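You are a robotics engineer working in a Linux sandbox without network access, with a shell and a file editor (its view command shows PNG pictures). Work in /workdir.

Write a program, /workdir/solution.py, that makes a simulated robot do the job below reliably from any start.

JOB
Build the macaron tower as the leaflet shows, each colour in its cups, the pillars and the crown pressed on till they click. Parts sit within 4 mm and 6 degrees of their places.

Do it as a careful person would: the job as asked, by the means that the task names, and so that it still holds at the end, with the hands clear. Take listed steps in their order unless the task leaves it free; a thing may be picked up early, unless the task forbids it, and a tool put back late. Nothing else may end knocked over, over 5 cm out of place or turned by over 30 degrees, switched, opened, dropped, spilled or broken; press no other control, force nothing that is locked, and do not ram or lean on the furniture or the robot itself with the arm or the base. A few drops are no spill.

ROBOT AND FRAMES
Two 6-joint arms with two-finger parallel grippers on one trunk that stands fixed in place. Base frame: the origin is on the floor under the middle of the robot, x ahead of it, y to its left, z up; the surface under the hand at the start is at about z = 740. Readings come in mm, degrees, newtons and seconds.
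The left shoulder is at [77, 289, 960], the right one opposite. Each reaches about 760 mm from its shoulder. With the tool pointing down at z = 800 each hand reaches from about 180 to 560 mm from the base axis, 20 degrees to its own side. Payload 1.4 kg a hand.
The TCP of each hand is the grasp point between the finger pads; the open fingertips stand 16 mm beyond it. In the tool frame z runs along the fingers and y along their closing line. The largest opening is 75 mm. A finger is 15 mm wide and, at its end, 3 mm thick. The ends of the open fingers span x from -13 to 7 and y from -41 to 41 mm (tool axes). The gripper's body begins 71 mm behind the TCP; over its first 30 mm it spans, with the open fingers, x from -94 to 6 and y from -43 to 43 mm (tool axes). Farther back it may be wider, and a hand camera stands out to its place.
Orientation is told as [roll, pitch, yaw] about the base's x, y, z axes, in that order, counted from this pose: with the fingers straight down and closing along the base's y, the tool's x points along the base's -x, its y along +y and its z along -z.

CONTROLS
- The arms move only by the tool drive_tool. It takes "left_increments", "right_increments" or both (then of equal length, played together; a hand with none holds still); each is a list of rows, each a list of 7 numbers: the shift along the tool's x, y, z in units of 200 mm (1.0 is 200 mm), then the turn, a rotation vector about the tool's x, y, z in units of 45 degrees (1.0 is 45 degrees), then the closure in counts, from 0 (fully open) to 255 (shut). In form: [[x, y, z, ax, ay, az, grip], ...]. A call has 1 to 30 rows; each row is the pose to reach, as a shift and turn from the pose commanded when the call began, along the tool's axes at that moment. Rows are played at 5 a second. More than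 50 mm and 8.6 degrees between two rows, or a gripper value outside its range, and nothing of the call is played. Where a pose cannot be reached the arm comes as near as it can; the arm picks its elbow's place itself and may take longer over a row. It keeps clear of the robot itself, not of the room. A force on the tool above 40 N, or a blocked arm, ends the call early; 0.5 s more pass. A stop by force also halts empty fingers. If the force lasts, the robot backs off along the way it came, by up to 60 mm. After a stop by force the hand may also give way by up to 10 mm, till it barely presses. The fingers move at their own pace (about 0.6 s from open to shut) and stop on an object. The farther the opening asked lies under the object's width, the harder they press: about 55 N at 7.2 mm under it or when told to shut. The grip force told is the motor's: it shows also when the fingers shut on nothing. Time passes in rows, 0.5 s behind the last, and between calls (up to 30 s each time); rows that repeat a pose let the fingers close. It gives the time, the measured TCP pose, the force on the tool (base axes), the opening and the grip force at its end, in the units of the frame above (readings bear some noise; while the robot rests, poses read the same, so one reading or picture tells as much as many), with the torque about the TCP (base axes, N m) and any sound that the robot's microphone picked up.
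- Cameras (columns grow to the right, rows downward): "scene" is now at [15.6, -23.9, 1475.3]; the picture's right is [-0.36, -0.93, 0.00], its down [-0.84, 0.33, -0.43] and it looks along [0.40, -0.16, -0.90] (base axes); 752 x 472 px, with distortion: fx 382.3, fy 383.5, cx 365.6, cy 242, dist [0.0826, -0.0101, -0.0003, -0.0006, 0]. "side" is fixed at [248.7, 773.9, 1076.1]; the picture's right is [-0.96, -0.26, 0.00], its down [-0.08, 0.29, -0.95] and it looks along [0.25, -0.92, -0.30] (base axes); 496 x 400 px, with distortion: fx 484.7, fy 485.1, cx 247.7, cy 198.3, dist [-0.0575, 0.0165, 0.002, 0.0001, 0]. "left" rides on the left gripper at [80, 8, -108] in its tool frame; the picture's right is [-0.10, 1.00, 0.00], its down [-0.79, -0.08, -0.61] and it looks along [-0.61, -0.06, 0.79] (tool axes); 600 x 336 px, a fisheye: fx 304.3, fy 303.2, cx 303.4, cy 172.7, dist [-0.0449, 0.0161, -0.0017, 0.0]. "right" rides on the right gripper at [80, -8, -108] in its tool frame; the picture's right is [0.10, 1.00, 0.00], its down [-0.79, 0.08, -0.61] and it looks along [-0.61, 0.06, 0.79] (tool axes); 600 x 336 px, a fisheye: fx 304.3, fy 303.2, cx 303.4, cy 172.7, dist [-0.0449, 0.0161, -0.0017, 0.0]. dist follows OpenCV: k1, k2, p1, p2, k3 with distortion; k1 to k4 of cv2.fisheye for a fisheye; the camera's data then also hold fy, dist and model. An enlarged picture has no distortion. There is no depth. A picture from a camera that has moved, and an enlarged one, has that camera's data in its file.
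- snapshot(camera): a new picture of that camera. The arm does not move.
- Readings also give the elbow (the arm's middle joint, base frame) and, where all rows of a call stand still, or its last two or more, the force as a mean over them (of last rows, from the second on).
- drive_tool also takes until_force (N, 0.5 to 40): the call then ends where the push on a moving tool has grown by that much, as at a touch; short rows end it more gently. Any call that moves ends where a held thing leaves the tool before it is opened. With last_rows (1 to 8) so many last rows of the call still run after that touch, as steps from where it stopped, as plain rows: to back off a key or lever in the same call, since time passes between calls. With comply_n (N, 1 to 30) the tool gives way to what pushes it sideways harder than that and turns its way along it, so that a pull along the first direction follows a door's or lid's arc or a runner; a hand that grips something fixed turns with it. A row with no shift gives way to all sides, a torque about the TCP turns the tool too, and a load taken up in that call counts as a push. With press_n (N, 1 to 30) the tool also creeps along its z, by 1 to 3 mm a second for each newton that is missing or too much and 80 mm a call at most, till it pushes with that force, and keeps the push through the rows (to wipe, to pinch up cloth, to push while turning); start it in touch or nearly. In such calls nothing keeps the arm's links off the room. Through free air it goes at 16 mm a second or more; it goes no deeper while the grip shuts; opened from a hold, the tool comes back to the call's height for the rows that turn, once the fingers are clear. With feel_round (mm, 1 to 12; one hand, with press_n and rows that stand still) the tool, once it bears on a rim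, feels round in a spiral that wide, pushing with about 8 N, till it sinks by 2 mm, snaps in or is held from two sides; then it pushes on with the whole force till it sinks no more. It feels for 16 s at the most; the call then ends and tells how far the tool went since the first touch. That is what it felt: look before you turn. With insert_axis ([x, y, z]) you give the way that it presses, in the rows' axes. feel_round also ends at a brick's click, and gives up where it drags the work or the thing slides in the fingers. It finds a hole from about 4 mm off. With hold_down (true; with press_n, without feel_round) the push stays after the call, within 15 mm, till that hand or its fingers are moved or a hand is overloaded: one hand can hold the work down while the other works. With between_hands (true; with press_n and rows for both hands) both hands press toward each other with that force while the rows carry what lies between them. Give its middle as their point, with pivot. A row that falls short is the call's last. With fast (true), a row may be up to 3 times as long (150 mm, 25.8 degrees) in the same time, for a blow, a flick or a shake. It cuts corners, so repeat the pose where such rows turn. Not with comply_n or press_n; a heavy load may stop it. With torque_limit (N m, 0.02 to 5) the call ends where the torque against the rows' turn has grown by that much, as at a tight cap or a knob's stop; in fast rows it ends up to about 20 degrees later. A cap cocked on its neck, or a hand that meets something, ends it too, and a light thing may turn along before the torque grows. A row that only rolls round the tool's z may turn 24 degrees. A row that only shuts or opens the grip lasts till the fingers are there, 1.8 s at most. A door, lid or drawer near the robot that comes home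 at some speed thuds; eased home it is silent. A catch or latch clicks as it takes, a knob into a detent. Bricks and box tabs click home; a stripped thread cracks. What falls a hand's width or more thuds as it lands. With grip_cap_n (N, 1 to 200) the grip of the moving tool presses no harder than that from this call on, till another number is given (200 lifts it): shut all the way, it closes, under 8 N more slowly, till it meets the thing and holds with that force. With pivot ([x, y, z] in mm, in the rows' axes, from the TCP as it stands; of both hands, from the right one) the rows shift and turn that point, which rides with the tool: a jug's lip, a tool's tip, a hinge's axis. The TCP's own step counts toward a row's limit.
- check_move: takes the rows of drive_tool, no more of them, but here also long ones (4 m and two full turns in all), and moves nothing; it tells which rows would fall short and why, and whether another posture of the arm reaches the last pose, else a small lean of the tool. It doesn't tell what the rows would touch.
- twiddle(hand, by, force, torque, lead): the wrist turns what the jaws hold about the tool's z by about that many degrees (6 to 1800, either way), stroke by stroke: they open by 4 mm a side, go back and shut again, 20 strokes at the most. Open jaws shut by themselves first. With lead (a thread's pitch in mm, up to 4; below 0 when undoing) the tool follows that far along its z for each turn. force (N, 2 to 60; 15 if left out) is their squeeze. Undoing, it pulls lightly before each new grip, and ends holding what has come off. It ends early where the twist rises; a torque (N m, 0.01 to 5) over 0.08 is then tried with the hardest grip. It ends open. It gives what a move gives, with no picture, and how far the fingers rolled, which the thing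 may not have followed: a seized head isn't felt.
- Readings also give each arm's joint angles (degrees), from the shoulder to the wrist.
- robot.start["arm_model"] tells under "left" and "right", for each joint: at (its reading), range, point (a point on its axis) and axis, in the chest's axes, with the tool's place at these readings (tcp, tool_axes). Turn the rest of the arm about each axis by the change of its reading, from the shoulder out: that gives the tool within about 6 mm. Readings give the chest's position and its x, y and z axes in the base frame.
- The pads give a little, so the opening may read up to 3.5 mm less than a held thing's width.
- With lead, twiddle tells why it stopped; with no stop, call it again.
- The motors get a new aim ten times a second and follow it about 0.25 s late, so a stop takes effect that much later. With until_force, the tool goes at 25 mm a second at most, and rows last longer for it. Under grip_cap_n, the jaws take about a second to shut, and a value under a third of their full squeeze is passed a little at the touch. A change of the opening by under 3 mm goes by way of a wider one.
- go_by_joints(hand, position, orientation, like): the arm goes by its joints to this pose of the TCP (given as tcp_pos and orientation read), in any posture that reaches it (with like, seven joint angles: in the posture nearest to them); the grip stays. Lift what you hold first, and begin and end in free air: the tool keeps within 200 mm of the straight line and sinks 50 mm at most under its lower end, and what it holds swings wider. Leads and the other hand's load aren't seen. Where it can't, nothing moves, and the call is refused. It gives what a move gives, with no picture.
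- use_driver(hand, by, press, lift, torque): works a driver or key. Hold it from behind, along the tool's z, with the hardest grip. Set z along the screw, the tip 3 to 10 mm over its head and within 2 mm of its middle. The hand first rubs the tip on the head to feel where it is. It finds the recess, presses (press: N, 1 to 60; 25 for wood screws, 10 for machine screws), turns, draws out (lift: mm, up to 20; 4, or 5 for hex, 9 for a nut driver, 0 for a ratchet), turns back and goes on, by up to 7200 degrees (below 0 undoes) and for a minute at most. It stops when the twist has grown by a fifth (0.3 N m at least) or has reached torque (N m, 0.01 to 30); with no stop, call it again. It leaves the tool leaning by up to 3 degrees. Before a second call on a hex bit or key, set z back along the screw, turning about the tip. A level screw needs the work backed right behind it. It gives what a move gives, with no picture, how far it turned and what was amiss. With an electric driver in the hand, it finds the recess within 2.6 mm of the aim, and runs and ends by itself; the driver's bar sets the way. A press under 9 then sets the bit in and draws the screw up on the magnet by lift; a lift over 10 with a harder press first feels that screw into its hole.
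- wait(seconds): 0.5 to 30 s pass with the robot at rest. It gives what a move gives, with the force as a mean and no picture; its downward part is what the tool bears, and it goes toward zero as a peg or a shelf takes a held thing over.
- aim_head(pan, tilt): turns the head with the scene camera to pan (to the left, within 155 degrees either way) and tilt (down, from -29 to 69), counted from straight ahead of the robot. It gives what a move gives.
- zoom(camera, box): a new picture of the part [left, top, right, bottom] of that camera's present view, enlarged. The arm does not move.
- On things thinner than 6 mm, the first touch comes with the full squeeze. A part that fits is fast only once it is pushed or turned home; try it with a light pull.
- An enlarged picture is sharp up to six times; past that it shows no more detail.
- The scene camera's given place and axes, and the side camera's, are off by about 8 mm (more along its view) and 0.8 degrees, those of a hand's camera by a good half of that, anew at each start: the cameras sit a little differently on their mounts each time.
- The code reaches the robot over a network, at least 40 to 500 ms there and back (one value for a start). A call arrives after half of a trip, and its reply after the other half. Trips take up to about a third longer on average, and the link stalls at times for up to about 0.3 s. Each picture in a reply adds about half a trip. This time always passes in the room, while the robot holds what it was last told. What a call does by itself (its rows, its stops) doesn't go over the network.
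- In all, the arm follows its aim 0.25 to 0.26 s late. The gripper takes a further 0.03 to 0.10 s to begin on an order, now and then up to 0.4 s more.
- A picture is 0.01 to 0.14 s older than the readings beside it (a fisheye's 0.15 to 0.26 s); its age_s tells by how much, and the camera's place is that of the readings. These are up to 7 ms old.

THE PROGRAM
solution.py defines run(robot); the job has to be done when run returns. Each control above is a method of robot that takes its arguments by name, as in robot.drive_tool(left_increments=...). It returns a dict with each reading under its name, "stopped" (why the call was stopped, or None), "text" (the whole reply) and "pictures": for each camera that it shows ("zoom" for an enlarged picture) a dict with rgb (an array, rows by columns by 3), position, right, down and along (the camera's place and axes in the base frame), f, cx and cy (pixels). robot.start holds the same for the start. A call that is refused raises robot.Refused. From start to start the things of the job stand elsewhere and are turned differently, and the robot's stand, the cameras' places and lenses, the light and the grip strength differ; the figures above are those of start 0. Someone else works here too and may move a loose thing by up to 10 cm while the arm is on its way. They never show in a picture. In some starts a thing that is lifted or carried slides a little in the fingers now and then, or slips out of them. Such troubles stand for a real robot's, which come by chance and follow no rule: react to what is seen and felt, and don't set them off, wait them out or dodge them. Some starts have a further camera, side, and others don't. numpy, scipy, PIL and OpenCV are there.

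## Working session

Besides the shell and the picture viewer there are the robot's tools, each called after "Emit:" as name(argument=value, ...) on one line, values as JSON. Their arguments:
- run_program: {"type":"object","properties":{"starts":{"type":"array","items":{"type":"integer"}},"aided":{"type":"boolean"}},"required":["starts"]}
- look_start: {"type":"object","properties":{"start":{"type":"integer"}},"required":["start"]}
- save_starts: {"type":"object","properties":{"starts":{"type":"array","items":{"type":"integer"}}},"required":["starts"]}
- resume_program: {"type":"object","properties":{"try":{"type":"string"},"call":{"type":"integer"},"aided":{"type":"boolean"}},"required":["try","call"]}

Start 0 reads:
t: 0.0
left_tcp_pos: [322.6, 92.7, 960.6]
left_orientation: [0.0, -0.5, -0.1]
left_contact_force: [0.9, 0.5, -0.5]
left_torque: [0.0, -0.02, 0.01]
left_grip_width: 74.9
left_grasp_force: 0.3
left_joint angles: [34.2, 21.3, 0.0, 83.6, 74.7, 90.3, 34.2]
left_elbow: [156.6, 238.3, 1204.5]
right_tcp_pos: [342.9, -194.0, 959.9]
right_orientation: [0.4, 0.1, -0.1]
right_contact_force: [-0.3, -0.2, 0.2]
right_torque: [0.02, -0.04, -0.06]
right_grip_width: 75.2
right_grasp_force: 0.1
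right_joint angles: [17.8, 15.7, 0.0, 91.2, 73.0, 89.6, 17.8]
right_elbow: [150.9, -273.7, 1213.5]
chest position: [0.1, 0.1, 960.0]
chest axes: [[1.0, -0.0004, 0.0], [0.0004, 1.0, 0.0], [0.0, 0.0, 1.0]]
head pan, tilt: [-21.2, 64.3]
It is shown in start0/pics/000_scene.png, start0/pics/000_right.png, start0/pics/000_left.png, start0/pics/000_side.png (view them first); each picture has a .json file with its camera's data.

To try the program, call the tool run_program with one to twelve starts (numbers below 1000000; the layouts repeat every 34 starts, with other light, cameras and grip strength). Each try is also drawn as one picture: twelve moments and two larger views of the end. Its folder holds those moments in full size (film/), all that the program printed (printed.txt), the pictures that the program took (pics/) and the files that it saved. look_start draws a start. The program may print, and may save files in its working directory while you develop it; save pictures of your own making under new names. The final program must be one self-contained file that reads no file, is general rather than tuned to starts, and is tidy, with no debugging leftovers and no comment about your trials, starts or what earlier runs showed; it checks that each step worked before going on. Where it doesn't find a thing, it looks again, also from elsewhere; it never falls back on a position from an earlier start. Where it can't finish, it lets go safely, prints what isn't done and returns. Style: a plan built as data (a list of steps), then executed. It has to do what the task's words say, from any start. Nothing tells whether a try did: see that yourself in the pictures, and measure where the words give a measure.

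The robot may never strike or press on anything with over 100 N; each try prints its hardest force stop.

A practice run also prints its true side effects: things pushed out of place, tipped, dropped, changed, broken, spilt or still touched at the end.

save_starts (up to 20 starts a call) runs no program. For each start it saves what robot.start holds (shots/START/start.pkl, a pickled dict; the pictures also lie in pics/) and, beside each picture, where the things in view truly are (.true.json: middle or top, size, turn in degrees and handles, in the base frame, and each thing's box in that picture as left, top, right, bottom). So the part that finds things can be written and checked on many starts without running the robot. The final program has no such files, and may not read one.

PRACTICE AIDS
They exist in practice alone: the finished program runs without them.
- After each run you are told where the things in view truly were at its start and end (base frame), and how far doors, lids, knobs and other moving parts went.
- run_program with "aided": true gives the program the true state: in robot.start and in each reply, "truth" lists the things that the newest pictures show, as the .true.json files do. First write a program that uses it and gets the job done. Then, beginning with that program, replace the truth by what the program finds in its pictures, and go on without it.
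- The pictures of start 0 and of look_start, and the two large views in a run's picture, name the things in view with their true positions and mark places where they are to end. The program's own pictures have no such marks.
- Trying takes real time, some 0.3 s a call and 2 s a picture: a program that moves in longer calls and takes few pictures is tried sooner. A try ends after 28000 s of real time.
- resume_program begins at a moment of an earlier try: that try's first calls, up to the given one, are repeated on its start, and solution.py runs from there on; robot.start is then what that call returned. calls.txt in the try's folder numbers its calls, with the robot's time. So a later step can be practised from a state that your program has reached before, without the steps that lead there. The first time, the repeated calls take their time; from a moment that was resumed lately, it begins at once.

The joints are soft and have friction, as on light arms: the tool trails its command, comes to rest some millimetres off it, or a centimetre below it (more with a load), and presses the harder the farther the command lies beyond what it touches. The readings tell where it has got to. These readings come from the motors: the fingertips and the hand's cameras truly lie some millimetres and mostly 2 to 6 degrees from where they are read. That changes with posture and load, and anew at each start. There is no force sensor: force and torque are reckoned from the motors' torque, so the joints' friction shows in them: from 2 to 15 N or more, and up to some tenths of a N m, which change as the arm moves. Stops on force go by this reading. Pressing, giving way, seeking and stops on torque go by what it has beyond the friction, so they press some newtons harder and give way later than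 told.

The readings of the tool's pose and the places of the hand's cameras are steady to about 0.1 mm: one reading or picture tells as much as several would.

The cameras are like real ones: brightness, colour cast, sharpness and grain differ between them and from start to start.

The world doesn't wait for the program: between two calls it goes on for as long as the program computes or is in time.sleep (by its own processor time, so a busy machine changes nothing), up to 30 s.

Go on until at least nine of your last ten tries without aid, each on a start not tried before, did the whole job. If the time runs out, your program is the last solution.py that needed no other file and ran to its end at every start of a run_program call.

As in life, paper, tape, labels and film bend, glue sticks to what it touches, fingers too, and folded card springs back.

```bash
cd /workdir; ls -laR . | head -50; cat start0/pics/*.json; nproc; free -g; python3 -c "import cv2, scipy, numpy, sys; print(cv2.__version__, scipy.__version__, numpy.__version__, sys.version)"
```

```text
.:
total 16
drwxr-xr-x  4 agent agent 4096 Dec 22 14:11 .
drwxr-xr-x 22 root  root  4096 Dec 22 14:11 ..
drwxr-xr-x  2 agent agent 4096 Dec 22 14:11 pics
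drwxr-xr-x  3 agent agent 4096 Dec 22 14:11 start0

./pics:
total 8
drwxr-xr-x 2 agent agent 4096 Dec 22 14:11 .
drwxr-xr-x 4 agent agent 4096 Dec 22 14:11 ..

./start0:
total 12
drwxr-xr-x 3 agent agent 4096 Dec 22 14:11 .
drwxr-xr-x 4 agent agent 4096 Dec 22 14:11 ..
drwxr-xr-x 2 agent agent 4096 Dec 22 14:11 pics

./start0/pics:
total 1256
drwxr-xr-x 2 agent agent   4096 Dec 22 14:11 .
drwxr-xr-x 3 agent agent   4096 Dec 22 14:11 ..
-rw-r--r-- 1 agent agent    270 Jan  1  1970 000_left.json
-rw-r--r-- 1 agent agent 264546 Jan  1  1970 000_left.png
-rw-r--r-- 1 agent agent    269 Jan  1  1970 000_right.json
-rw-r--r-- 1 agent agent 277288 Jan  1  1970 000_right.png
-rw-r--r-- 1 agent agent    276 Jan  1  1970 000_scene.json
-rw-r--r-- 1 agent agent 442785 Jan  1  1970 000_scene.png
-rw-r--r-- 1 agent agent    269 Jan  1  1970 000_side.json
-rw-r--r-- 1 agent agent 266535 Jan  1  1970 000_side.png
{"position": [241.3, 100.9, 1067.0], "right": [0.0986, 0.9951, 0.0022], "down": [0.7801, -0.0787, 0.6207], "along": [0.6178, -0.0595, -0.784], "f": 304.3, "cx": 303.4, "cy": 172.7, "fy": 303.2, "dist": [-0.0449, 0.0161, -0.0017, 0.0], "model": "fisheye", "age_s": 0.208}{"position": [263.6, -202.6, 1068.3], "right": [-0.0964, 0.9953, 0.0084], "down": [0.7861, 0.071, 0.614], "along": [0.6106, 0.0658, -0.7893], "f": 304.3, "cx": 303.4, "cy": 172.7, "fy": 303.2, "dist": [-0.0449, 0.0161, -0.0017, 0.0], "model": "fisheye", "age_s": 0.207}{"position": [15.6, -23.9, 1475.3], "right": [-0.3622, -0.9321, 0.0], "down": [-0.8401, 0.3265, -0.4332], "along": [0.4038, -0.1569, -0.9013], "f": 382.3, "cx": 365.6, "cy": 242.0, "fy": 383.5, "dist": [0.0826, -0.0101, -0.0003, -0.0006, 0], "model": "radial", "age_s": 0.113}{"position": [248.7, 773.9, 1076.1], "right": [-0.9649, -0.2624, 0.0], "down":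 [-0.08, 0.294, -0.9525], "along": [0.25, -0.9191, -0.3047], "f": 484.7, "cx": 247.7, "cy": 198.3, "fy": 485.1, "dist": [-0.0575, 0.0165, 0.002, 0.0001, 0], "model": "radial", "age_s": 0.116}2
               total        used        free      shared  buff/cache   available
Mem:               3           0           3           0           0           3
Swap:              0           0           0
4.12.0 1.16.1 2.3.5 3.13.15 (main, Aug  5 2026, 12:25:43) [GCC 15.3.0]
```

View /workdir/start0/pics/000_scene.png

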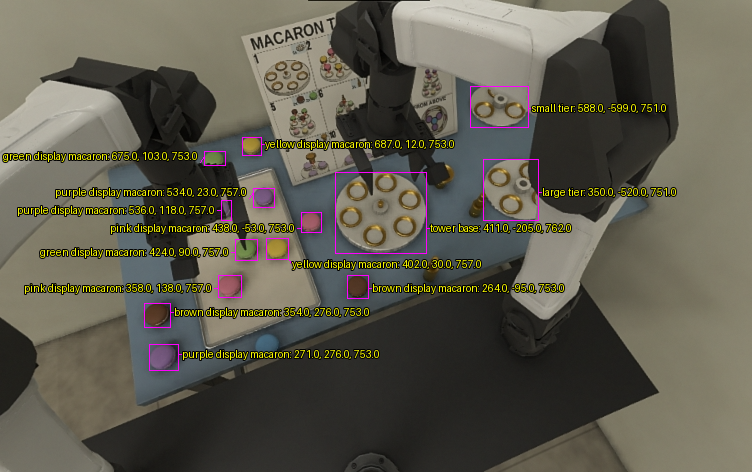

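View /workdir/start0/pics/000_right.png

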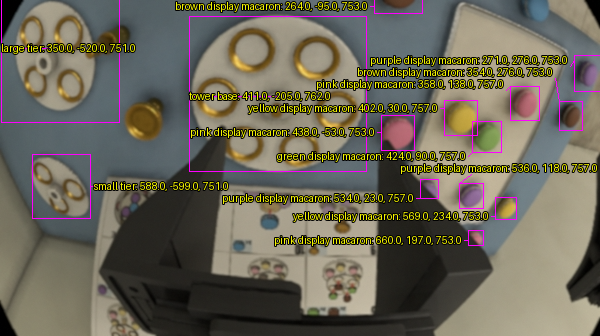

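View /workdir/start0/pics/000_left.png

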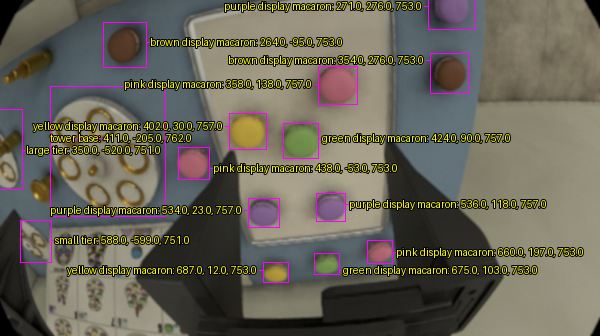

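View /workdir/start0/pics/000_side.png

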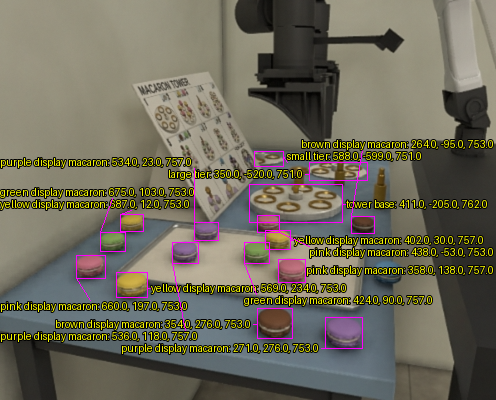

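Emit:
save_starts(starts=[0,1,2,3,4,5,6,7,8,9,10,11,12,13,14,15,16,17,18,19])

```text
shots/0: start.pkl, pics/000_scene.true.json, pics/000_right.true.json, pics/000_left.true.json, pics/000_side.true.json
shots/1: start.pkl, pics/000_scene.true.json, pics/000_right.true.json, pics/000_left.true.json, pics/000_side.true.json
shots/2: start.pkl, pics/000_scene.true.json, pics/000_right.true.json, pics/000_left.true.json, pics/000_side.true.json
shots/3: start.pkl, pics/000_scene.true.json, pics/000_right.true.json, pics/000_left.true.json, pics/000_side.true.json
shots/4: start.pkl, pics/000_scene.true.json, pics/000_right.true.json, pics/000_left.true.json, pics/000_side.true.json
shots/5: start.pkl, pics/000_scene.true.json, pics/000_right.true.json, pics/000_left.true.json, pics/000_side.true.json
shots/6: start.pkl, pics/000_scene.true.json, pics/000_right.true.json, pics/000_left.true.json, pics/000_side.true.json
shots/7: start.pkl, pics/000_scene.true.json, pics/000_right.true.json, pics/000_left.true.json, pics/000_side.true.json
shots/8: start.pkl, pics/000_scene.true.json, pics/000_right.true.json, pics/000_left.true.json, pics/000_side.true.json
shots/9: start.pkl, pics/000_scene.true.json, pics/000_right.true.json, pics/000_left.true.json, pics/000_side.true.json
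shots/10: start.pkl, pics/000_scene.true.json, pics/000_right.true.json, pics/000_left.true.json, pics/000_side.true.json
shots/11: start.pkl, pics/000_scene.true.json, pics/000_right.true.json, pics/000_left.true.json, pics/000_side.true.json
shots/12: start.pkl, pics/000_scene.true.json, pics/000_right.true.json, pics/000_left.true.json, pics/000_side.true.json
shots/13: start.pkl, pics/000_scene.true.json, pics/000_right.true.json, pics/000_left.true.json, pics/000_side.true.json
shots/14: start.pkl, pics/000_scene.true.json, pics/000_right.true.json, pics/000_left.true.json, pics/000_side.true.json
shots/15: start.pkl, pics/000_scene.true.json, pics/000_right.true.json, pics/000_left.true.json, pics/000_side.true.json
shots/16: start.pkl, pics/000_scene.true.json, pics/000_right.true.json, pics/000_left.true.json, pics/000_side.true.json
shots/17: start.pkl, pics/000_scene.true.json, pics/000_right.true.json, pics/000_left.true.json, pics/000_side.true.json
shots/18: start.pkl, pics/000_scene.true.json, pics/000_right.true.json, pics/000_left.true.json, pics/000_side.true.json
shots/19: start.pkl, pics/000_scene.true.json, pics/000_right.true.json, pics/000_left.true.json, pics/000_side.true.json
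```

```bash
cd /workdir; ls -R shots/0; for f in shots/0/pics/*.true.json; do echo $f; cat $f; echo; done; python3 -c "
import pickle
s=pickle.load(open('shots/0/start.pkl','rb'))
for k,v in s.items():
    if k=='pictures':
        for c,p in v.items(): print(c,{a:(b if a!='rgb' else b.shape) for a,b in p.items()})
    else: print(k,repr(v))
"
```

```text
shots/0:
pics
start.pkl

shots/0/pics:
000_left.json
000_left.png
000_left.true.json
000_right.json
000_right.png
000_right.true.json
000_scene.json
000_scene.png
000_scene.true.json
000_side.json
000_side.png
000_side.true.json
shots/0/pics/000_left.true.json
{"time_s": 0.0, "things": [{"name": "tower base", "centre": [411.0, -205.0, 762.0], "size": [198.0, 198.0, 44.0], "yaw": -93.0, "tilt": 0, "foot_top_z": [740.0, 784.0], "box": [50, 86, 165, 216]}, {"name": "large tier", "centre": [350.0, -520.0, 751.0], "size": [160.0, 160.0, 22.0], "yaw": -10.0, "tilt": 0, "foot_top_z": [740.0, 762.0], "box": [-30, 109, 22, 189]}, {"name": "small tier", "centre": [588.0, -599.0, 751.0], "size": [140.0, 140.0, 22.0], "yaw": 65.0, "tilt": 0, "foot_top_z": [740.0, 762.0], "box": [20, 220, 51, 262]}, {"name": "pink display macaron", "centre": [358.0, 138.0, 757.0], "size": [41.0, 40.0, 26.0], "yaw": -20.0, "tilt": 0, "foot_top_z": [744.0, 770.0], "box": [318, 66, 357, 104]}, {"name": "yellow display macaron", "centre": [569.0, 234.0, 753.0], "size": [41.0, 40.0, 26.0], "yaw": 107.0, "tilt": 0, "foot_top_z": [740.0, 766.0]}, {"name": "pink display macaron", "centre": [660.0, 197.0, 753.0], "size": [41.0, 40.0, 26.0], "yaw": 171.0, "tilt": 0, "foot_top_z": [740.0, 766.0], "box": [367, 240, 392, 263]}, {"name": "yellow display macaron", "centre": [402.0, 30.0, 757.0], "size": [41.0, 40.0, 26.0], "yaw": -178.0, "tilt": 0, "foot_top_z":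 [744.0, 770.0], "box": [229, 113, 266, 149]}, {"name": "pink display macaron", "centre": [438.0, -53.0, 753.0], "size": [41.0, 40.0, 26.0], "yaw": 47.0, "tilt": 0, "foot_top_z": [740.0, 766.0], "box": [178, 147, 209, 179]}, {"name": "yellow display macaron", "centre": [687.0, 12.0, 753.0], "size": [41.0, 40.0, 26.0], "yaw": -34.0, "tilt": 0, "foot_top_z": [740.0, 766.0], "box": [263, 262, 288, 282]}, {"name": "green display macaron", "centre": [424.0, 90.0, 757.0], "size": [41.0, 40.0, 26.0], "yaw": -164.0, "tilt": 0, "foot_top_z": [744.0, 770.0], "box": [283, 123, 318, 158]}, {"name": "brown display macaron", "centre": [354.0, 276.0, 753.0], "size": [41.0, 40.0, 26.0], "yaw": 60.0, "tilt": 0, "foot_top_z": [740.0, 766.0], "box": [430, 53, 468, 93]}, {"name": "green display macaron", "centre": [675.0, 103.0, 753.0], "size": [41.0, 40.0, 26.0], "yaw": -19.0, "tilt": 0, "foot_top_z": [740.0, 766.0], "box": [314, 253, 339, 274]}, {"name": "brown display macaron", "centre": [264.0, -95.0, 753.0], "size": [41.0, 40.0, 26.0], "yaw": 61.0, "tilt": 0, "foot_top_z": [740.0, 766.0], "box": [103, 22, 146, 67]}, {"name": "purple display macaron", "centre": [271.0, 276.0, 753.0], "size": [41.0, 40.0, 26.0], "yaw": 70.0, "tilt": 0, "foot_top_z": [740.0, 766.0], "box": [428, -16, 474, 29]}, {"name": "purple display macaron", "centre": [534.0, 23.0, 757.0], "size": [41.0, 40.0, 26.0], "yaw": 132.0, "tilt": 0, "foot_top_z": [744.0, 770.0], "box": [248, 198, 279, 227]}, {"name": "purple display macaron", "centre": [536.0, 118.0, 757.0], "size": [41.0, 40.0, 26.0], "yaw": 45.0, "tilt": 0, "foot_top_z": [744.0, 770.0], "box": [316, 193, 345, 221]}]}
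shots/0/pics/000_right.true.json
{"time_s": 0.0, "things": [{"name": "tower base", "centre": [411.0, -205.0, 762.0], "size": [198.0, 198.0, 44.0], "yaw": -93.0, "tilt": 0, "foot_top_z": [740.0, 784.0], "box": [189, 16, 366, 171]}, {"name": "large tier", "centre": [350.0, -520.0, 751.0], "size": [160.0, 160.0, 22.0], "yaw": -10.0, "tilt": 0, "foot_top_z": [740.0, 762.0], "box": [1, -28, 119, 122]}, {"name": "small tier", "centre": [588.0, -599.0, 751.0], "size": [140.0, 140.0, 22.0], "yaw": 65.0, "tilt": 0, "foot_top_z": [740.0, 762.0], "box": [32, 154, 90, 218]}, {"name": "pink display macaron", "centre": [358.0, 138.0, 757.0], "size": [41.0, 40.0, 26.0], "yaw": -20.0, "tilt": 0, "foot_top_z": [744.0, 770.0], "box": [510, 86, 539, 120]}, {"name": "yellow display macaron", "centre": [569.0, 234.0, 753.0], "size": [41.0, 40.0, 26.0], "yaw": 107.0, "tilt": 0, "foot_top_z": [740.0, 766.0], "box": [495, 197, 516, 219]}, {"name": "pink display macaron", "centre": [660.0, 197.0, 753.0], "size": [41.0, 40.0, 26.0], "yaw": 171.0, "tilt": 0, "foot_top_z": [740.0, 766.0], "box": [468, 230, 483, 245]}, {"name": "yellow display macaron", "centre": [402.0, 30.0, 757.0], "size": [41.0, 40.0, 26.0], "yaw": -178.0, "tilt": 0, "foot_top_z": [744.0, 770.0], "box": [444, 100, 477, 135]}, {"name": "pink display macaron", "centre": [438.0, -53.0, 753.0], "size": [41.0, 40.0, 26.0], "yaw": 47.0, "tilt": 0, "foot_top_z": [740.0, 766.0], "box": [381, 115, 414, 150]}, {"name": "yellow display macaron", "centre": [687.0, 12.0, 753.0], "size": [41.0, 40.0, 26.0], "yaw": -34.0, "tilt": 0, "foot_top_z": [740.0, 766.0]}, {"name": "green display macaron", "centre": [424.0, 90.0, 757.0], "size": [41.0, 40.0, 26.0], "yaw": -164.0, "tilt": 0, "foot_top_z": [744.0, 770.0], "box": [472, 121, 501, 152]}, {"name":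 "brown display macaron", "centre": [354.0, 276.0, 753.0], "size": [41.0, 40.0, 26.0], "yaw": 60.0, "tilt": 0, "foot_top_z": [740.0, 766.0], "box": [559, 101, 582, 130]}, {"name": "green display macaron", "centre": [675.0, 103.0, 753.0], "size": [41.0, 40.0, 26.0], "yaw": -19.0, "tilt": 0, "foot_top_z": [740.0, 766.0]}, {"name": "brown display macaron", "centre": [264.0, -95.0, 753.0], "size": [41.0, 40.0, 26.0], "yaw": 61.0, "tilt": 0, "foot_top_z": [740.0, 766.0], "box": [374, -32, 422, 13]}, {"name": "purple display macaron", "centre": [271.0, 276.0, 753.0], "size": [41.0, 40.0, 26.0], "yaw": 70.0, "tilt": 0, "foot_top_z": [740.0, 766.0], "box": [574, 55, 601, 91]}, {"name": "purple display macaron", "centre": [534.0, 23.0, 757.0], "size": [41.0, 40.0, 26.0], "yaw": 132.0, "tilt": 0, "foot_top_z": [744.0, 770.0], "box": [420, 179, 438, 198]}, {"name": "purple display macaron", "centre": [536.0, 118.0, 757.0], "size": [41.0, 40.0, 26.0], "yaw": 45.0, "tilt": 0, "foot_top_z": [744.0, 770.0], "box": [459, 183, 483, 208]}]}
shots/0/pics/000_scene.true.json
{"time_s": 0.0, "things": [{"name": "tower base", "centre": [411.0, -205.0, 762.0], "size": [198.0, 198.0, 44.0], "yaw": -93.0, "tilt": 0, "foot_top_z": [740.0, 784.0], "box": [335, 172, 426, 253]}, {"name": "large tier", "centre": [350.0, -520.0, 751.0], "size": [160.0, 160.0, 22.0], "yaw": -10.0, "tilt": 0, "foot_top_z": [740.0, 762.0], "box": [483, 159, 538, 220]}, {"name": "small tier", "centre": [588.0, -599.0, 751.0], "size": [140.0, 140.0, 22.0], "yaw": 65.0, "tilt": 0, "foot_top_z": [740.0, 762.0], "box": [470, 86, 528, 127]}, {"name": "pink display macaron", "centre": [358.0, 138.0, 757.0], "size": [41.0, 40.0, 26.0], "yaw": -20.0, "tilt": 0, "foot_top_z": [744.0, 770.0], "box": [218, 275, 241, 297]}, {"name":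 "yellow display macaron", "centre": [569.0, 234.0, 753.0], "size": [41.0, 40.0, 26.0], "yaw": 107.0, "tilt": 0, "foot_top_z": [740.0, 766.0]}, {"name": "pink display macaron", "centre": [660.0, 197.0, 753.0], "size": [41.0, 40.0, 26.0], "yaw": 171.0, "tilt": 0, "foot_top_z": [740.0, 766.0]}, {"name": "yellow display macaron", "centre": [402.0, 30.0, 757.0], "size": [41.0, 40.0, 26.0], "yaw": -178.0, "tilt": 0, "foot_top_z": [744.0, 770.0], "box": [266, 238, 288, 259]}, {"name": "pink display macaron", "centre": [438.0, -53.0, 753.0], "size": [41.0, 40.0, 26.0], "yaw": 47.0, "tilt": 0, "foot_top_z": [740.0, 766.0], "box": [301, 212, 321, 232]}, {"name": "yellow display macaron", "centre": [687.0, 12.0, 753.0], "size": [41.0, 40.0, 26.0], "yaw": -34.0, "tilt": 0, "foot_top_z": [740.0, 766.0], "box": [242, 137, 261, 155]}, {"name": "green display macaron", "centre": [424.0, 90.0, 757.0], "size": [41.0, 40.0, 26.0], "yaw": -164.0, "tilt": 0, "foot_top_z": [744.0, 770.0], "box": [235, 239, 257, 260]}, {"name": "brown display macaron", "centre": [354.0, 276.0, 753.0], "size": [41.0, 40.0, 26.0], "yaw": 60.0, "tilt": 0, "foot_top_z": [740.0, 766.0], "box": [144, 303, 170, 327]}, {"name": "green display macaron", "centre": [675.0, 103.0, 753.0], "size": [41.0, 40.0, 26.0], "yaw": -19.0, "tilt": 0, "foot_top_z": [740.0, 766.0], "box": [204, 151, 225, 165]}, {"name": "brown display macaron", "centre": [264.0, -95.0, 753.0], "size": [41.0, 40.0, 26.0], "yaw": 61.0, "tilt": 0, "foot_top_z": [740.0, 766.0], "box": [347, 275, 368, 298]}, {"name": "purple display macaron", "centre": [271.0, 276.0, 753.0], "size": [41.0, 40.0, 26.0], "yaw": 70.0, "tilt": 0, "foot_top_z": [740.0, 766.0], "box": [149, 344, 178, 370]}, {"name": "purple display macaron", "centre": [534.0, 23.0, 757.0], "size":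 [41.0, 40.0, 26.0], "yaw": 132.0, "tilt": 0, "foot_top_z": [744.0, 770.0], "box": [253, 188, 274, 207]}, {"name": "purple display macaron", "centre": [536.0, 118.0, 757.0], "size": [41.0, 40.0, 26.0], "yaw": 45.0, "tilt": 0, "foot_top_z": [744.0, 770.0], "box": [221, 200, 231, 220]}]}
shots/0/pics/000_side.true.json
{"time_s": 0.0, "things": [{"name": "tower base", "centre": [411.0, -205.0, 762.0], "size": [198.0, 198.0, 44.0], "yaw": -93.0, "tilt": 0, "foot_top_z": [740.0, 784.0], "box": [249, 184, 342, 222]}, {"name": "large tier", "centre": [350.0, -520.0, 751.0], "size": [160.0, 160.0, 22.0], "yaw": -10.0, "tilt": 0, "foot_top_z": [740.0, 762.0], "box": [309, 162, 367, 180]}, {"name": "small tier", "centre": [588.0, -599.0, 751.0], "size": [140.0, 140.0, 22.0], "yaw": 65.0, "tilt": 0, "foot_top_z": [740.0, 762.0], "box": [254, 151, 283, 166]}, {"name": "pink display macaron", "centre": [358.0, 138.0, 757.0], "size": [41.0, 40.0, 26.0], "yaw": -20.0, "tilt": 0, "foot_top_z": [744.0, 770.0], "box": [278, 259, 305, 282]}, {"name": "yellow display macaron", "centre": [569.0, 234.0, 753.0], "size": [41.0, 40.0, 26.0], "yaw": 107.0, "tilt": 0, "foot_top_z": [740.0, 766.0], "box": [116, 272, 147, 297]}, {"name": "pink display macaron", "centre": [660.0, 197.0, 753.0], "size": [41.0, 40.0, 26.0], "yaw": 171.0, "tilt": 0, "foot_top_z": [740.0, 766.0], "box": [76, 255, 105, 278]}, {"name": "yellow display macaron", "centre": [402.0, 30.0, 757.0], "size": [41.0, 40.0, 26.0], "yaw": -178.0, "tilt": 0, "foot_top_z": [744.0, 770.0], "box": [265, 230, 290, 249]}, {"name": "pink display macaron", "centre": [438.0, -53.0, 753.0], "size": [41.0, 40.0, 26.0], "yaw": 47.0, "tilt": 0, "foot_top_z": [740.0, 766.0], "box": [257, 215, 279, 232]}, {"name": "yellow display macaron", "centre":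 [687.0, 12.0, 753.0], "size": [41.0, 40.0, 26.0], "yaw": -34.0, "tilt": 0, "foot_top_z": [740.0, 766.0], "box": [120, 214, 143, 231]}, {"name": "green display macaron", "centre": [424.0, 90.0, 757.0], "size": [41.0, 40.0, 26.0], "yaw": -164.0, "tilt": 0, "foot_top_z": [744.0, 770.0], "box": [244, 242, 269, 263]}, {"name": "brown display macaron", "centre": [354.0, 276.0, 753.0], "size": [41.0, 40.0, 26.0], "yaw": 60.0, "tilt": 0, "foot_top_z": [740.0, 766.0], "box": [257, 308, 292, 338]}, {"name": "green display macaron", "centre": [675.0, 103.0, 753.0], "size": [41.0, 40.0, 26.0], "yaw": -19.0, "tilt": 0, "foot_top_z": [740.0, 766.0], "box": [100, 232, 125, 251]}, {"name": "brown display macaron", "centre": [264.0, -95.0, 753.0], "size": [41.0, 40.0, 26.0], "yaw": 61.0, "tilt": 0, "foot_top_z": [740.0, 766.0], "box": [351, 216, 374, 233]}, {"name": "purple display macaron", "centre": [271.0, 276.0, 753.0], "size": [41.0, 40.0, 26.0], "yaw": 70.0, "tilt": 0, "foot_top_z": [740.0, 766.0], "box": [325, 317, 362, 348]}, {"name": "purple display macaron", "centre": [534.0, 23.0, 757.0], "size": [41.0, 40.0, 26.0], "yaw": 132.0, "tilt": 0, "foot_top_z": [744.0, 770.0], "box": [194, 222, 218, 240]}, {"name": "purple display macaron", "centre": [536.0, 118.0, 757.0], "size": [41.0, 40.0, 26.0], "yaw": 45.0, "tilt": 0, "foot_top_z": [744.0, 770.0], "box": [172, 242, 198, 263]}]}
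stopped None
text 't: 0.0\nleft_tcp_pos: [322.6, 92.7, 960.6]\nleft_orientation: [0.0, -0.5, -0.1]\nleft_contact_force: [0.9, 0.5, -0.5]\nleft_torque: [0.0, -0.02, 0.01]\nleft_grip_width: 74.9\nleft_grasp_force: 0.3\nleft_joint angles: [34.2, 21.3, 0.0, 83.6, 74.7, 90.3, 34.2]\nleft_elbow: [156.6, 238.3, 1204.5]\nright_tcp_pos: [342.9, -194.0, 959.9]\nright_orientation: [0.4, 0.1, -0.1]\nright_contact_force: [-0.3, -0.2, 0.2]\nright_torque: [0.02, -0.04, -0.06]\nright_grip_width: 75.2\nright_grasp_force: 0.1\nright_joint angles: [17.8, 15.7, 0.0, 91.2, 73.0, 89.6, 17.8]\nright_elbow: [150.9, -273.7, 1213.5]\nchest position: [0.1, 0.1, 960.0]\nchest axes: [[1.0, -0.0004, 0.0], [0.0004, 1.0, 0.0], [0.0, 0.0, 1.0]]\nhead pan, tilt: [-21.2, 64.3]'
t 0.0
left_tcp_pos [322.6, 92.7, 960.6]
left_orientation [0.0, -0.5, -0.1]
left_contact_force [0.9, 0.5, -0.5]
left_torque [0.0, -0.02, 0.01]
left_grip_width 74.9
left_grasp_force 0.3
left_joint angles [34.2, 21.3, 0.0, 83.6, 74.7, 90.3, 34.2]
left_elbow [156.6, 238.3, 1204.5]
right_tcp_pos [342.9, -194.0, 959.9]
right_orientation [0.4, 0.1, -0.1]
right_contact_force [-0.3, -0.2, 0.2]
right_torque [0.02, -0.04, -0.06]
right_grip_width 75.2
right_grasp_force 0.1
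right_joint angles [17.8, 15.7, 0.0, 91.2, 73.0, 89.6, 17.8]
right_elbow [150.9, -273.7, 1213.5]
chest position [0.1, 0.1, 960.0]
chest axes [[1.0, -0.0004, 0.0], [0.0004, 1.0, 0.0], [0.0, 0.0, 1.0]]
head pan, tilt [-21.2, 64.3]
scene {'position': array([  15.6,  -23.9, 1475.3]), 'right': array([-0.3622, -0.9321,  0.    ]), 'down': array([-0.8401,  0.3265, -0.4332]), 'along': array([ 0.4038, -0.1569, -0.9013]), 'f': 382.3, 'cx': 365.6, 'cy': 242.0, 'fy': 383.5, 'dist': array([ 0.0826, -0.0101, -0.0003, -0.0006,  0.    ]), 'model': 'radial', 'age_s': 0.113, 'rgb': (472, 752, 3)}
right {'position': array([ 263.6, -202.6, 1068.3]), 'right': array([-0.0964,  0.9953,  0.0084]), 'down': array([0.7861, 0.071 , 0.614 ]), 'along': array([ 0.6106,  0.0658, -0.7893]), 'f': 304.3, 'cx': 303.4, 'cy': 172.7, 'fy': 303.2, 'dist': array([-0.0449,  0.0161, -0.0017,  0.    ]), 'model': 'fisheye', 'age_s': 0.207, 'rgb': (336, 600, 3)}
left {'position': array([ 241.3,  100.9, 1067. ]), 'right': array([0.0986, 0.9951, 0.0022]), 'down': array([ 0.7801, -0.0787,  0.6207]), 'along': array([ 0.6178, -0.0595, -0.784 ]), 'f': 304.3, 'cx': 303.4, 'cy': 172.7, 'fy': 303.2, 'dist': array([-0.0449,  0.0161, -0.0017,  0.    ]), 'model': 'fisheye', 'age_s': 0.208, 'rgb': (336, 600, 3)}
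side {'position': array([ 248.7,  773.9, 1076.1]), 'right': array([-0.9649, -0.2624,  0.    ]), 'down': array([-0.08  ,  0.294 , -0.9525]), 'along': array([ 0.25  , -0.9191, -0.3047]), 'f': 484.7, 'cx': 247.7, 'cy': 198.3, 'fy': 485.1, 'dist': array([-0.0575,  0.0165,  0.002 ,  0.0001,  0.    ]), 'model': 'radial', 'age_s': 0.116, 'rgb': (400, 496, 3)}
arm_model {'left': {'at': [34.21, 21.31, 0.0, 83.55, 74.74, 90.31, 34.16], 'range': [[-148.0, 173.0], [-88.0, 118.0], [0.0, 0.0], [2.0, 175.0], [-88.0, 88.0], [2.0, 178.0], [-118.0, 118.0]], 'point': [[60.0, 300.0, -40.9], [76.5, 288.7, 0.0], [76.5, 288.7, 0.0], [155.9, 234.8, 245.9], [364.4, 93.0, 241.1], [397.5, 70.5, 167.4], [365.2, 92.7, 131.8]], 'axis': [[0.0, 0.0, -1.0], [0.5623, 0.8269, 0.0], [0.0, 0.0, 0.0], [0.5623, 0.8269, 0.0], [0.5623, 0.8269, 0.0], [0.8269, -0.5623, 0.0069], [-0.0088, -0.0006, 1.0]], 'slides': [False, False, False, False, False, False, False], 'tcp': [322.3, 92.8, 0.4], 'tool_axes': [[-1.0, 0.0009, -0.0088], [0.0009, 1.0, 0.0006], [0.0088, 0.0006, -1.0]]}, 'right': {'at': [17.75, 15.69, 0.0, 91.22, 73.01, 89.55, 17.8], 'range': [[-148.0, 173.0], [-88.0, 118.0], [0.0, 0.0], [2.0, 175.0], [-88.0, 88.0], [2.0, 178.0], [-118.0, 118.0]], 'point': [[60.0, -300.0, -40.9], [79.0, -293.9, 0.0], [79.0, -293.9, 0.0], [147.1, -272.1, 254.2], [386.9, -195.3, 240.3], [424.6, -183.3, 166.3], [387.0, -195.0, 131.0]], 'axis': [[0.0, 0.0, 1.0], [-0.3049, 0.9524, 0.0], [0.0, 0.0, 0.0], [-0.3049, 0.9524, 0.0], [-0.3049, 0.9524, 0.0], [-0.9524, -0.3049, -0.0013], [-0.0011, 0.0078, -1.0]], 'slides': [False, False, False, False, False, False, False], 'tcp': [342.8, -194.0, 0.0], 'tool_axes': [[-1.0, 0.0008, 0.0011], [0.0008, 1.0, 0.0078], [-0.0011, 0.0078, -1.0]]}}
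```

Emit:
save_starts(starts=[20,21,22,23,24,25,26,27,28,29,30,31,32,33])

```text
shots/20: start.pkl, pics/000_scene.true.json, pics/000_right.true.json, pics/000_left.true.json, pics/000_side.true.json
shots/21: start.pkl, pics/000_scene.true.json, pics/000_right.true.json, pics/000_left.true.json, pics/000_side.true.json
shots/22: start.pkl, pics/000_scene.true.json, pics/000_right.true.json, pics/000_left.true.json, pics/000_side.true.json
shots/23: start.pkl, pics/000_scene.true.json, pics/000_right.true.json, pics/000_left.true.json, pics/000_side.true.json
shots/24: start.pkl, pics/000_scene.true.json, pics/000_right.true.json, pics/000_left.true.json, pics/000_side.true.json
shots/25: start.pkl, pics/000_scene.true.json, pics/000_right.true.json, pics/000_left.true.json, pics/000_side.true.json
shots/26: start.pkl, pics/000_scene.true.json, pics/000_right.true.json, pics/000_left.true.json, pics/000_side.true.json
shots/27: start.pkl, pics/000_scene.true.json, pics/000_right.true.json, pics/000_left.true.json, pics/000_side.true.json
shots/28: start.pkl, pics/000_scene.true.json, pics/000_right.true.json, pics/000_left.true.json, pics/000_side.true.json
shots/29: start.pkl, pics/000_scene.true.json, pics/000_right.true.json, pics/000_left.true.json, pics/000_side.true.json
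shots/30: start.pkl, pics/000_scene.true.json, pics/000_right.true.json, pics/000_left.true.json, pics/000_side.true.json
shots/31: start.pkl, pics/000_scene.true.json, pics/000_right.true.json, pics/000_left.true.json, pics/000_side.true.json
shots/32: start.pkl, pics/000_scene.true.json, pics/000_right.true.json, pics/000_left.true.json, pics/000_side.true.json
shots/33: start.pkl, pics/000_scene.true.json, pics/000_right.true.json, pics/000_left.true.json, pics/000_side.true.json
```

```bash
cd /workdir; mkdir -p dev; cat > dev/summ.py <<'E'
import json,glob,pickle
for s in range(34):
    st=pickle.load(open(f'shots/{s}/start.pkl','rb'))
    T={}
    for f in glob.glob(f'shots/{s}/pics/*.true.json'):
        for t in json.load(open(f))['things']:
            T[(t['name'],tuple(t['centre']))]=t
    print('==',s,list(st['pictures']),st['left_tcp_pos'],st['right_tcp_pos'],st['head pan, tilt'],st['chest position'], len(T))
    o=[];m=[]
    for (n,c),t in T.items():
        if 'macaron' in n: m.append(f"{n[:3]}({c[0]:.0f},{c[1]:.0f})")
        else: o.append(f"{n}{[int(x) for x in c]} {[int(x) for x in t['size']]} y{t['yaw']:.0f}")
    print('  ',' | '.join(o)); print('  ',' '.join(sorted(m)))
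E
python3 dev/summ.py
```

```text
== 0 ['scene', 'right', 'left', 'side'] [322.6, 92.7, 960.6] [342.9, -194.0, 959.9] [-21.2, 64.3] [0.1, 0.1, 960.0] 16
   tower base[411, -205, 762] [198, 198, 44] y-93 | large tier[350, -520, 751] [160, 160, 22] y-10 | small tier[588, -599, 751] [140, 140, 22] y65
   bro(264,-95) bro(354,276) gre(424,90) gre(675,103) pin(358,138) pin(438,-53) pin(660,197) pur(271,276) pur(534,23) pur(536,118) yel(402,30) yel(569,234) yel(687,12)Traceback (most recent call last):
  File "/workdir/dev/summ.py", line 8, in <module>
    print('==',s,list(st['pictures']),st['left_tcp_pos'],st['right_tcp_pos'],st['head pan, tilt'],st['chest position'], len(T))
                                                                             ~~^^^^^^^^^^^^^^^^^^
KeyError: 'head pan, tilt'
```

```bash
cd /workdir; cat > dev/sheet.py <<'E'
import sys,pickle,cv2,numpy as np
cam=sys.argv[1]; out=sys.argv[2]; ss=[int(a) for a in sys.argv[3:]]
ims=[]
for s in ss:
    st=pickle.load(open(f'shots/{s}/start.pkl','rb'))
    im=st['pictures'][cam]['rgb'][:,:,::-1].copy()
    cv2.putText(im,str(s),(5,25),0,0.8,(0,0,255),2)
    ims.append(im)
h=max(i.shape[0] for i in ims); w=max(i.shape[1] for i in ims)
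ims=[cv2.copyMakeBorder(i,0,h-i.shape[0],0,w-i.shape[1],0) for i in ims]
while len(ims)%2: ims.append(ims[0]*0)
cv2.imwrite(out,np.vstack([np.hstack(ims[i:i+2]) for i in range(0,len(ims),2)]))
E
python3 dev/sheet.py scene dev/s1.png 0 1 2 3 4 5
```

```text
(no output)
```

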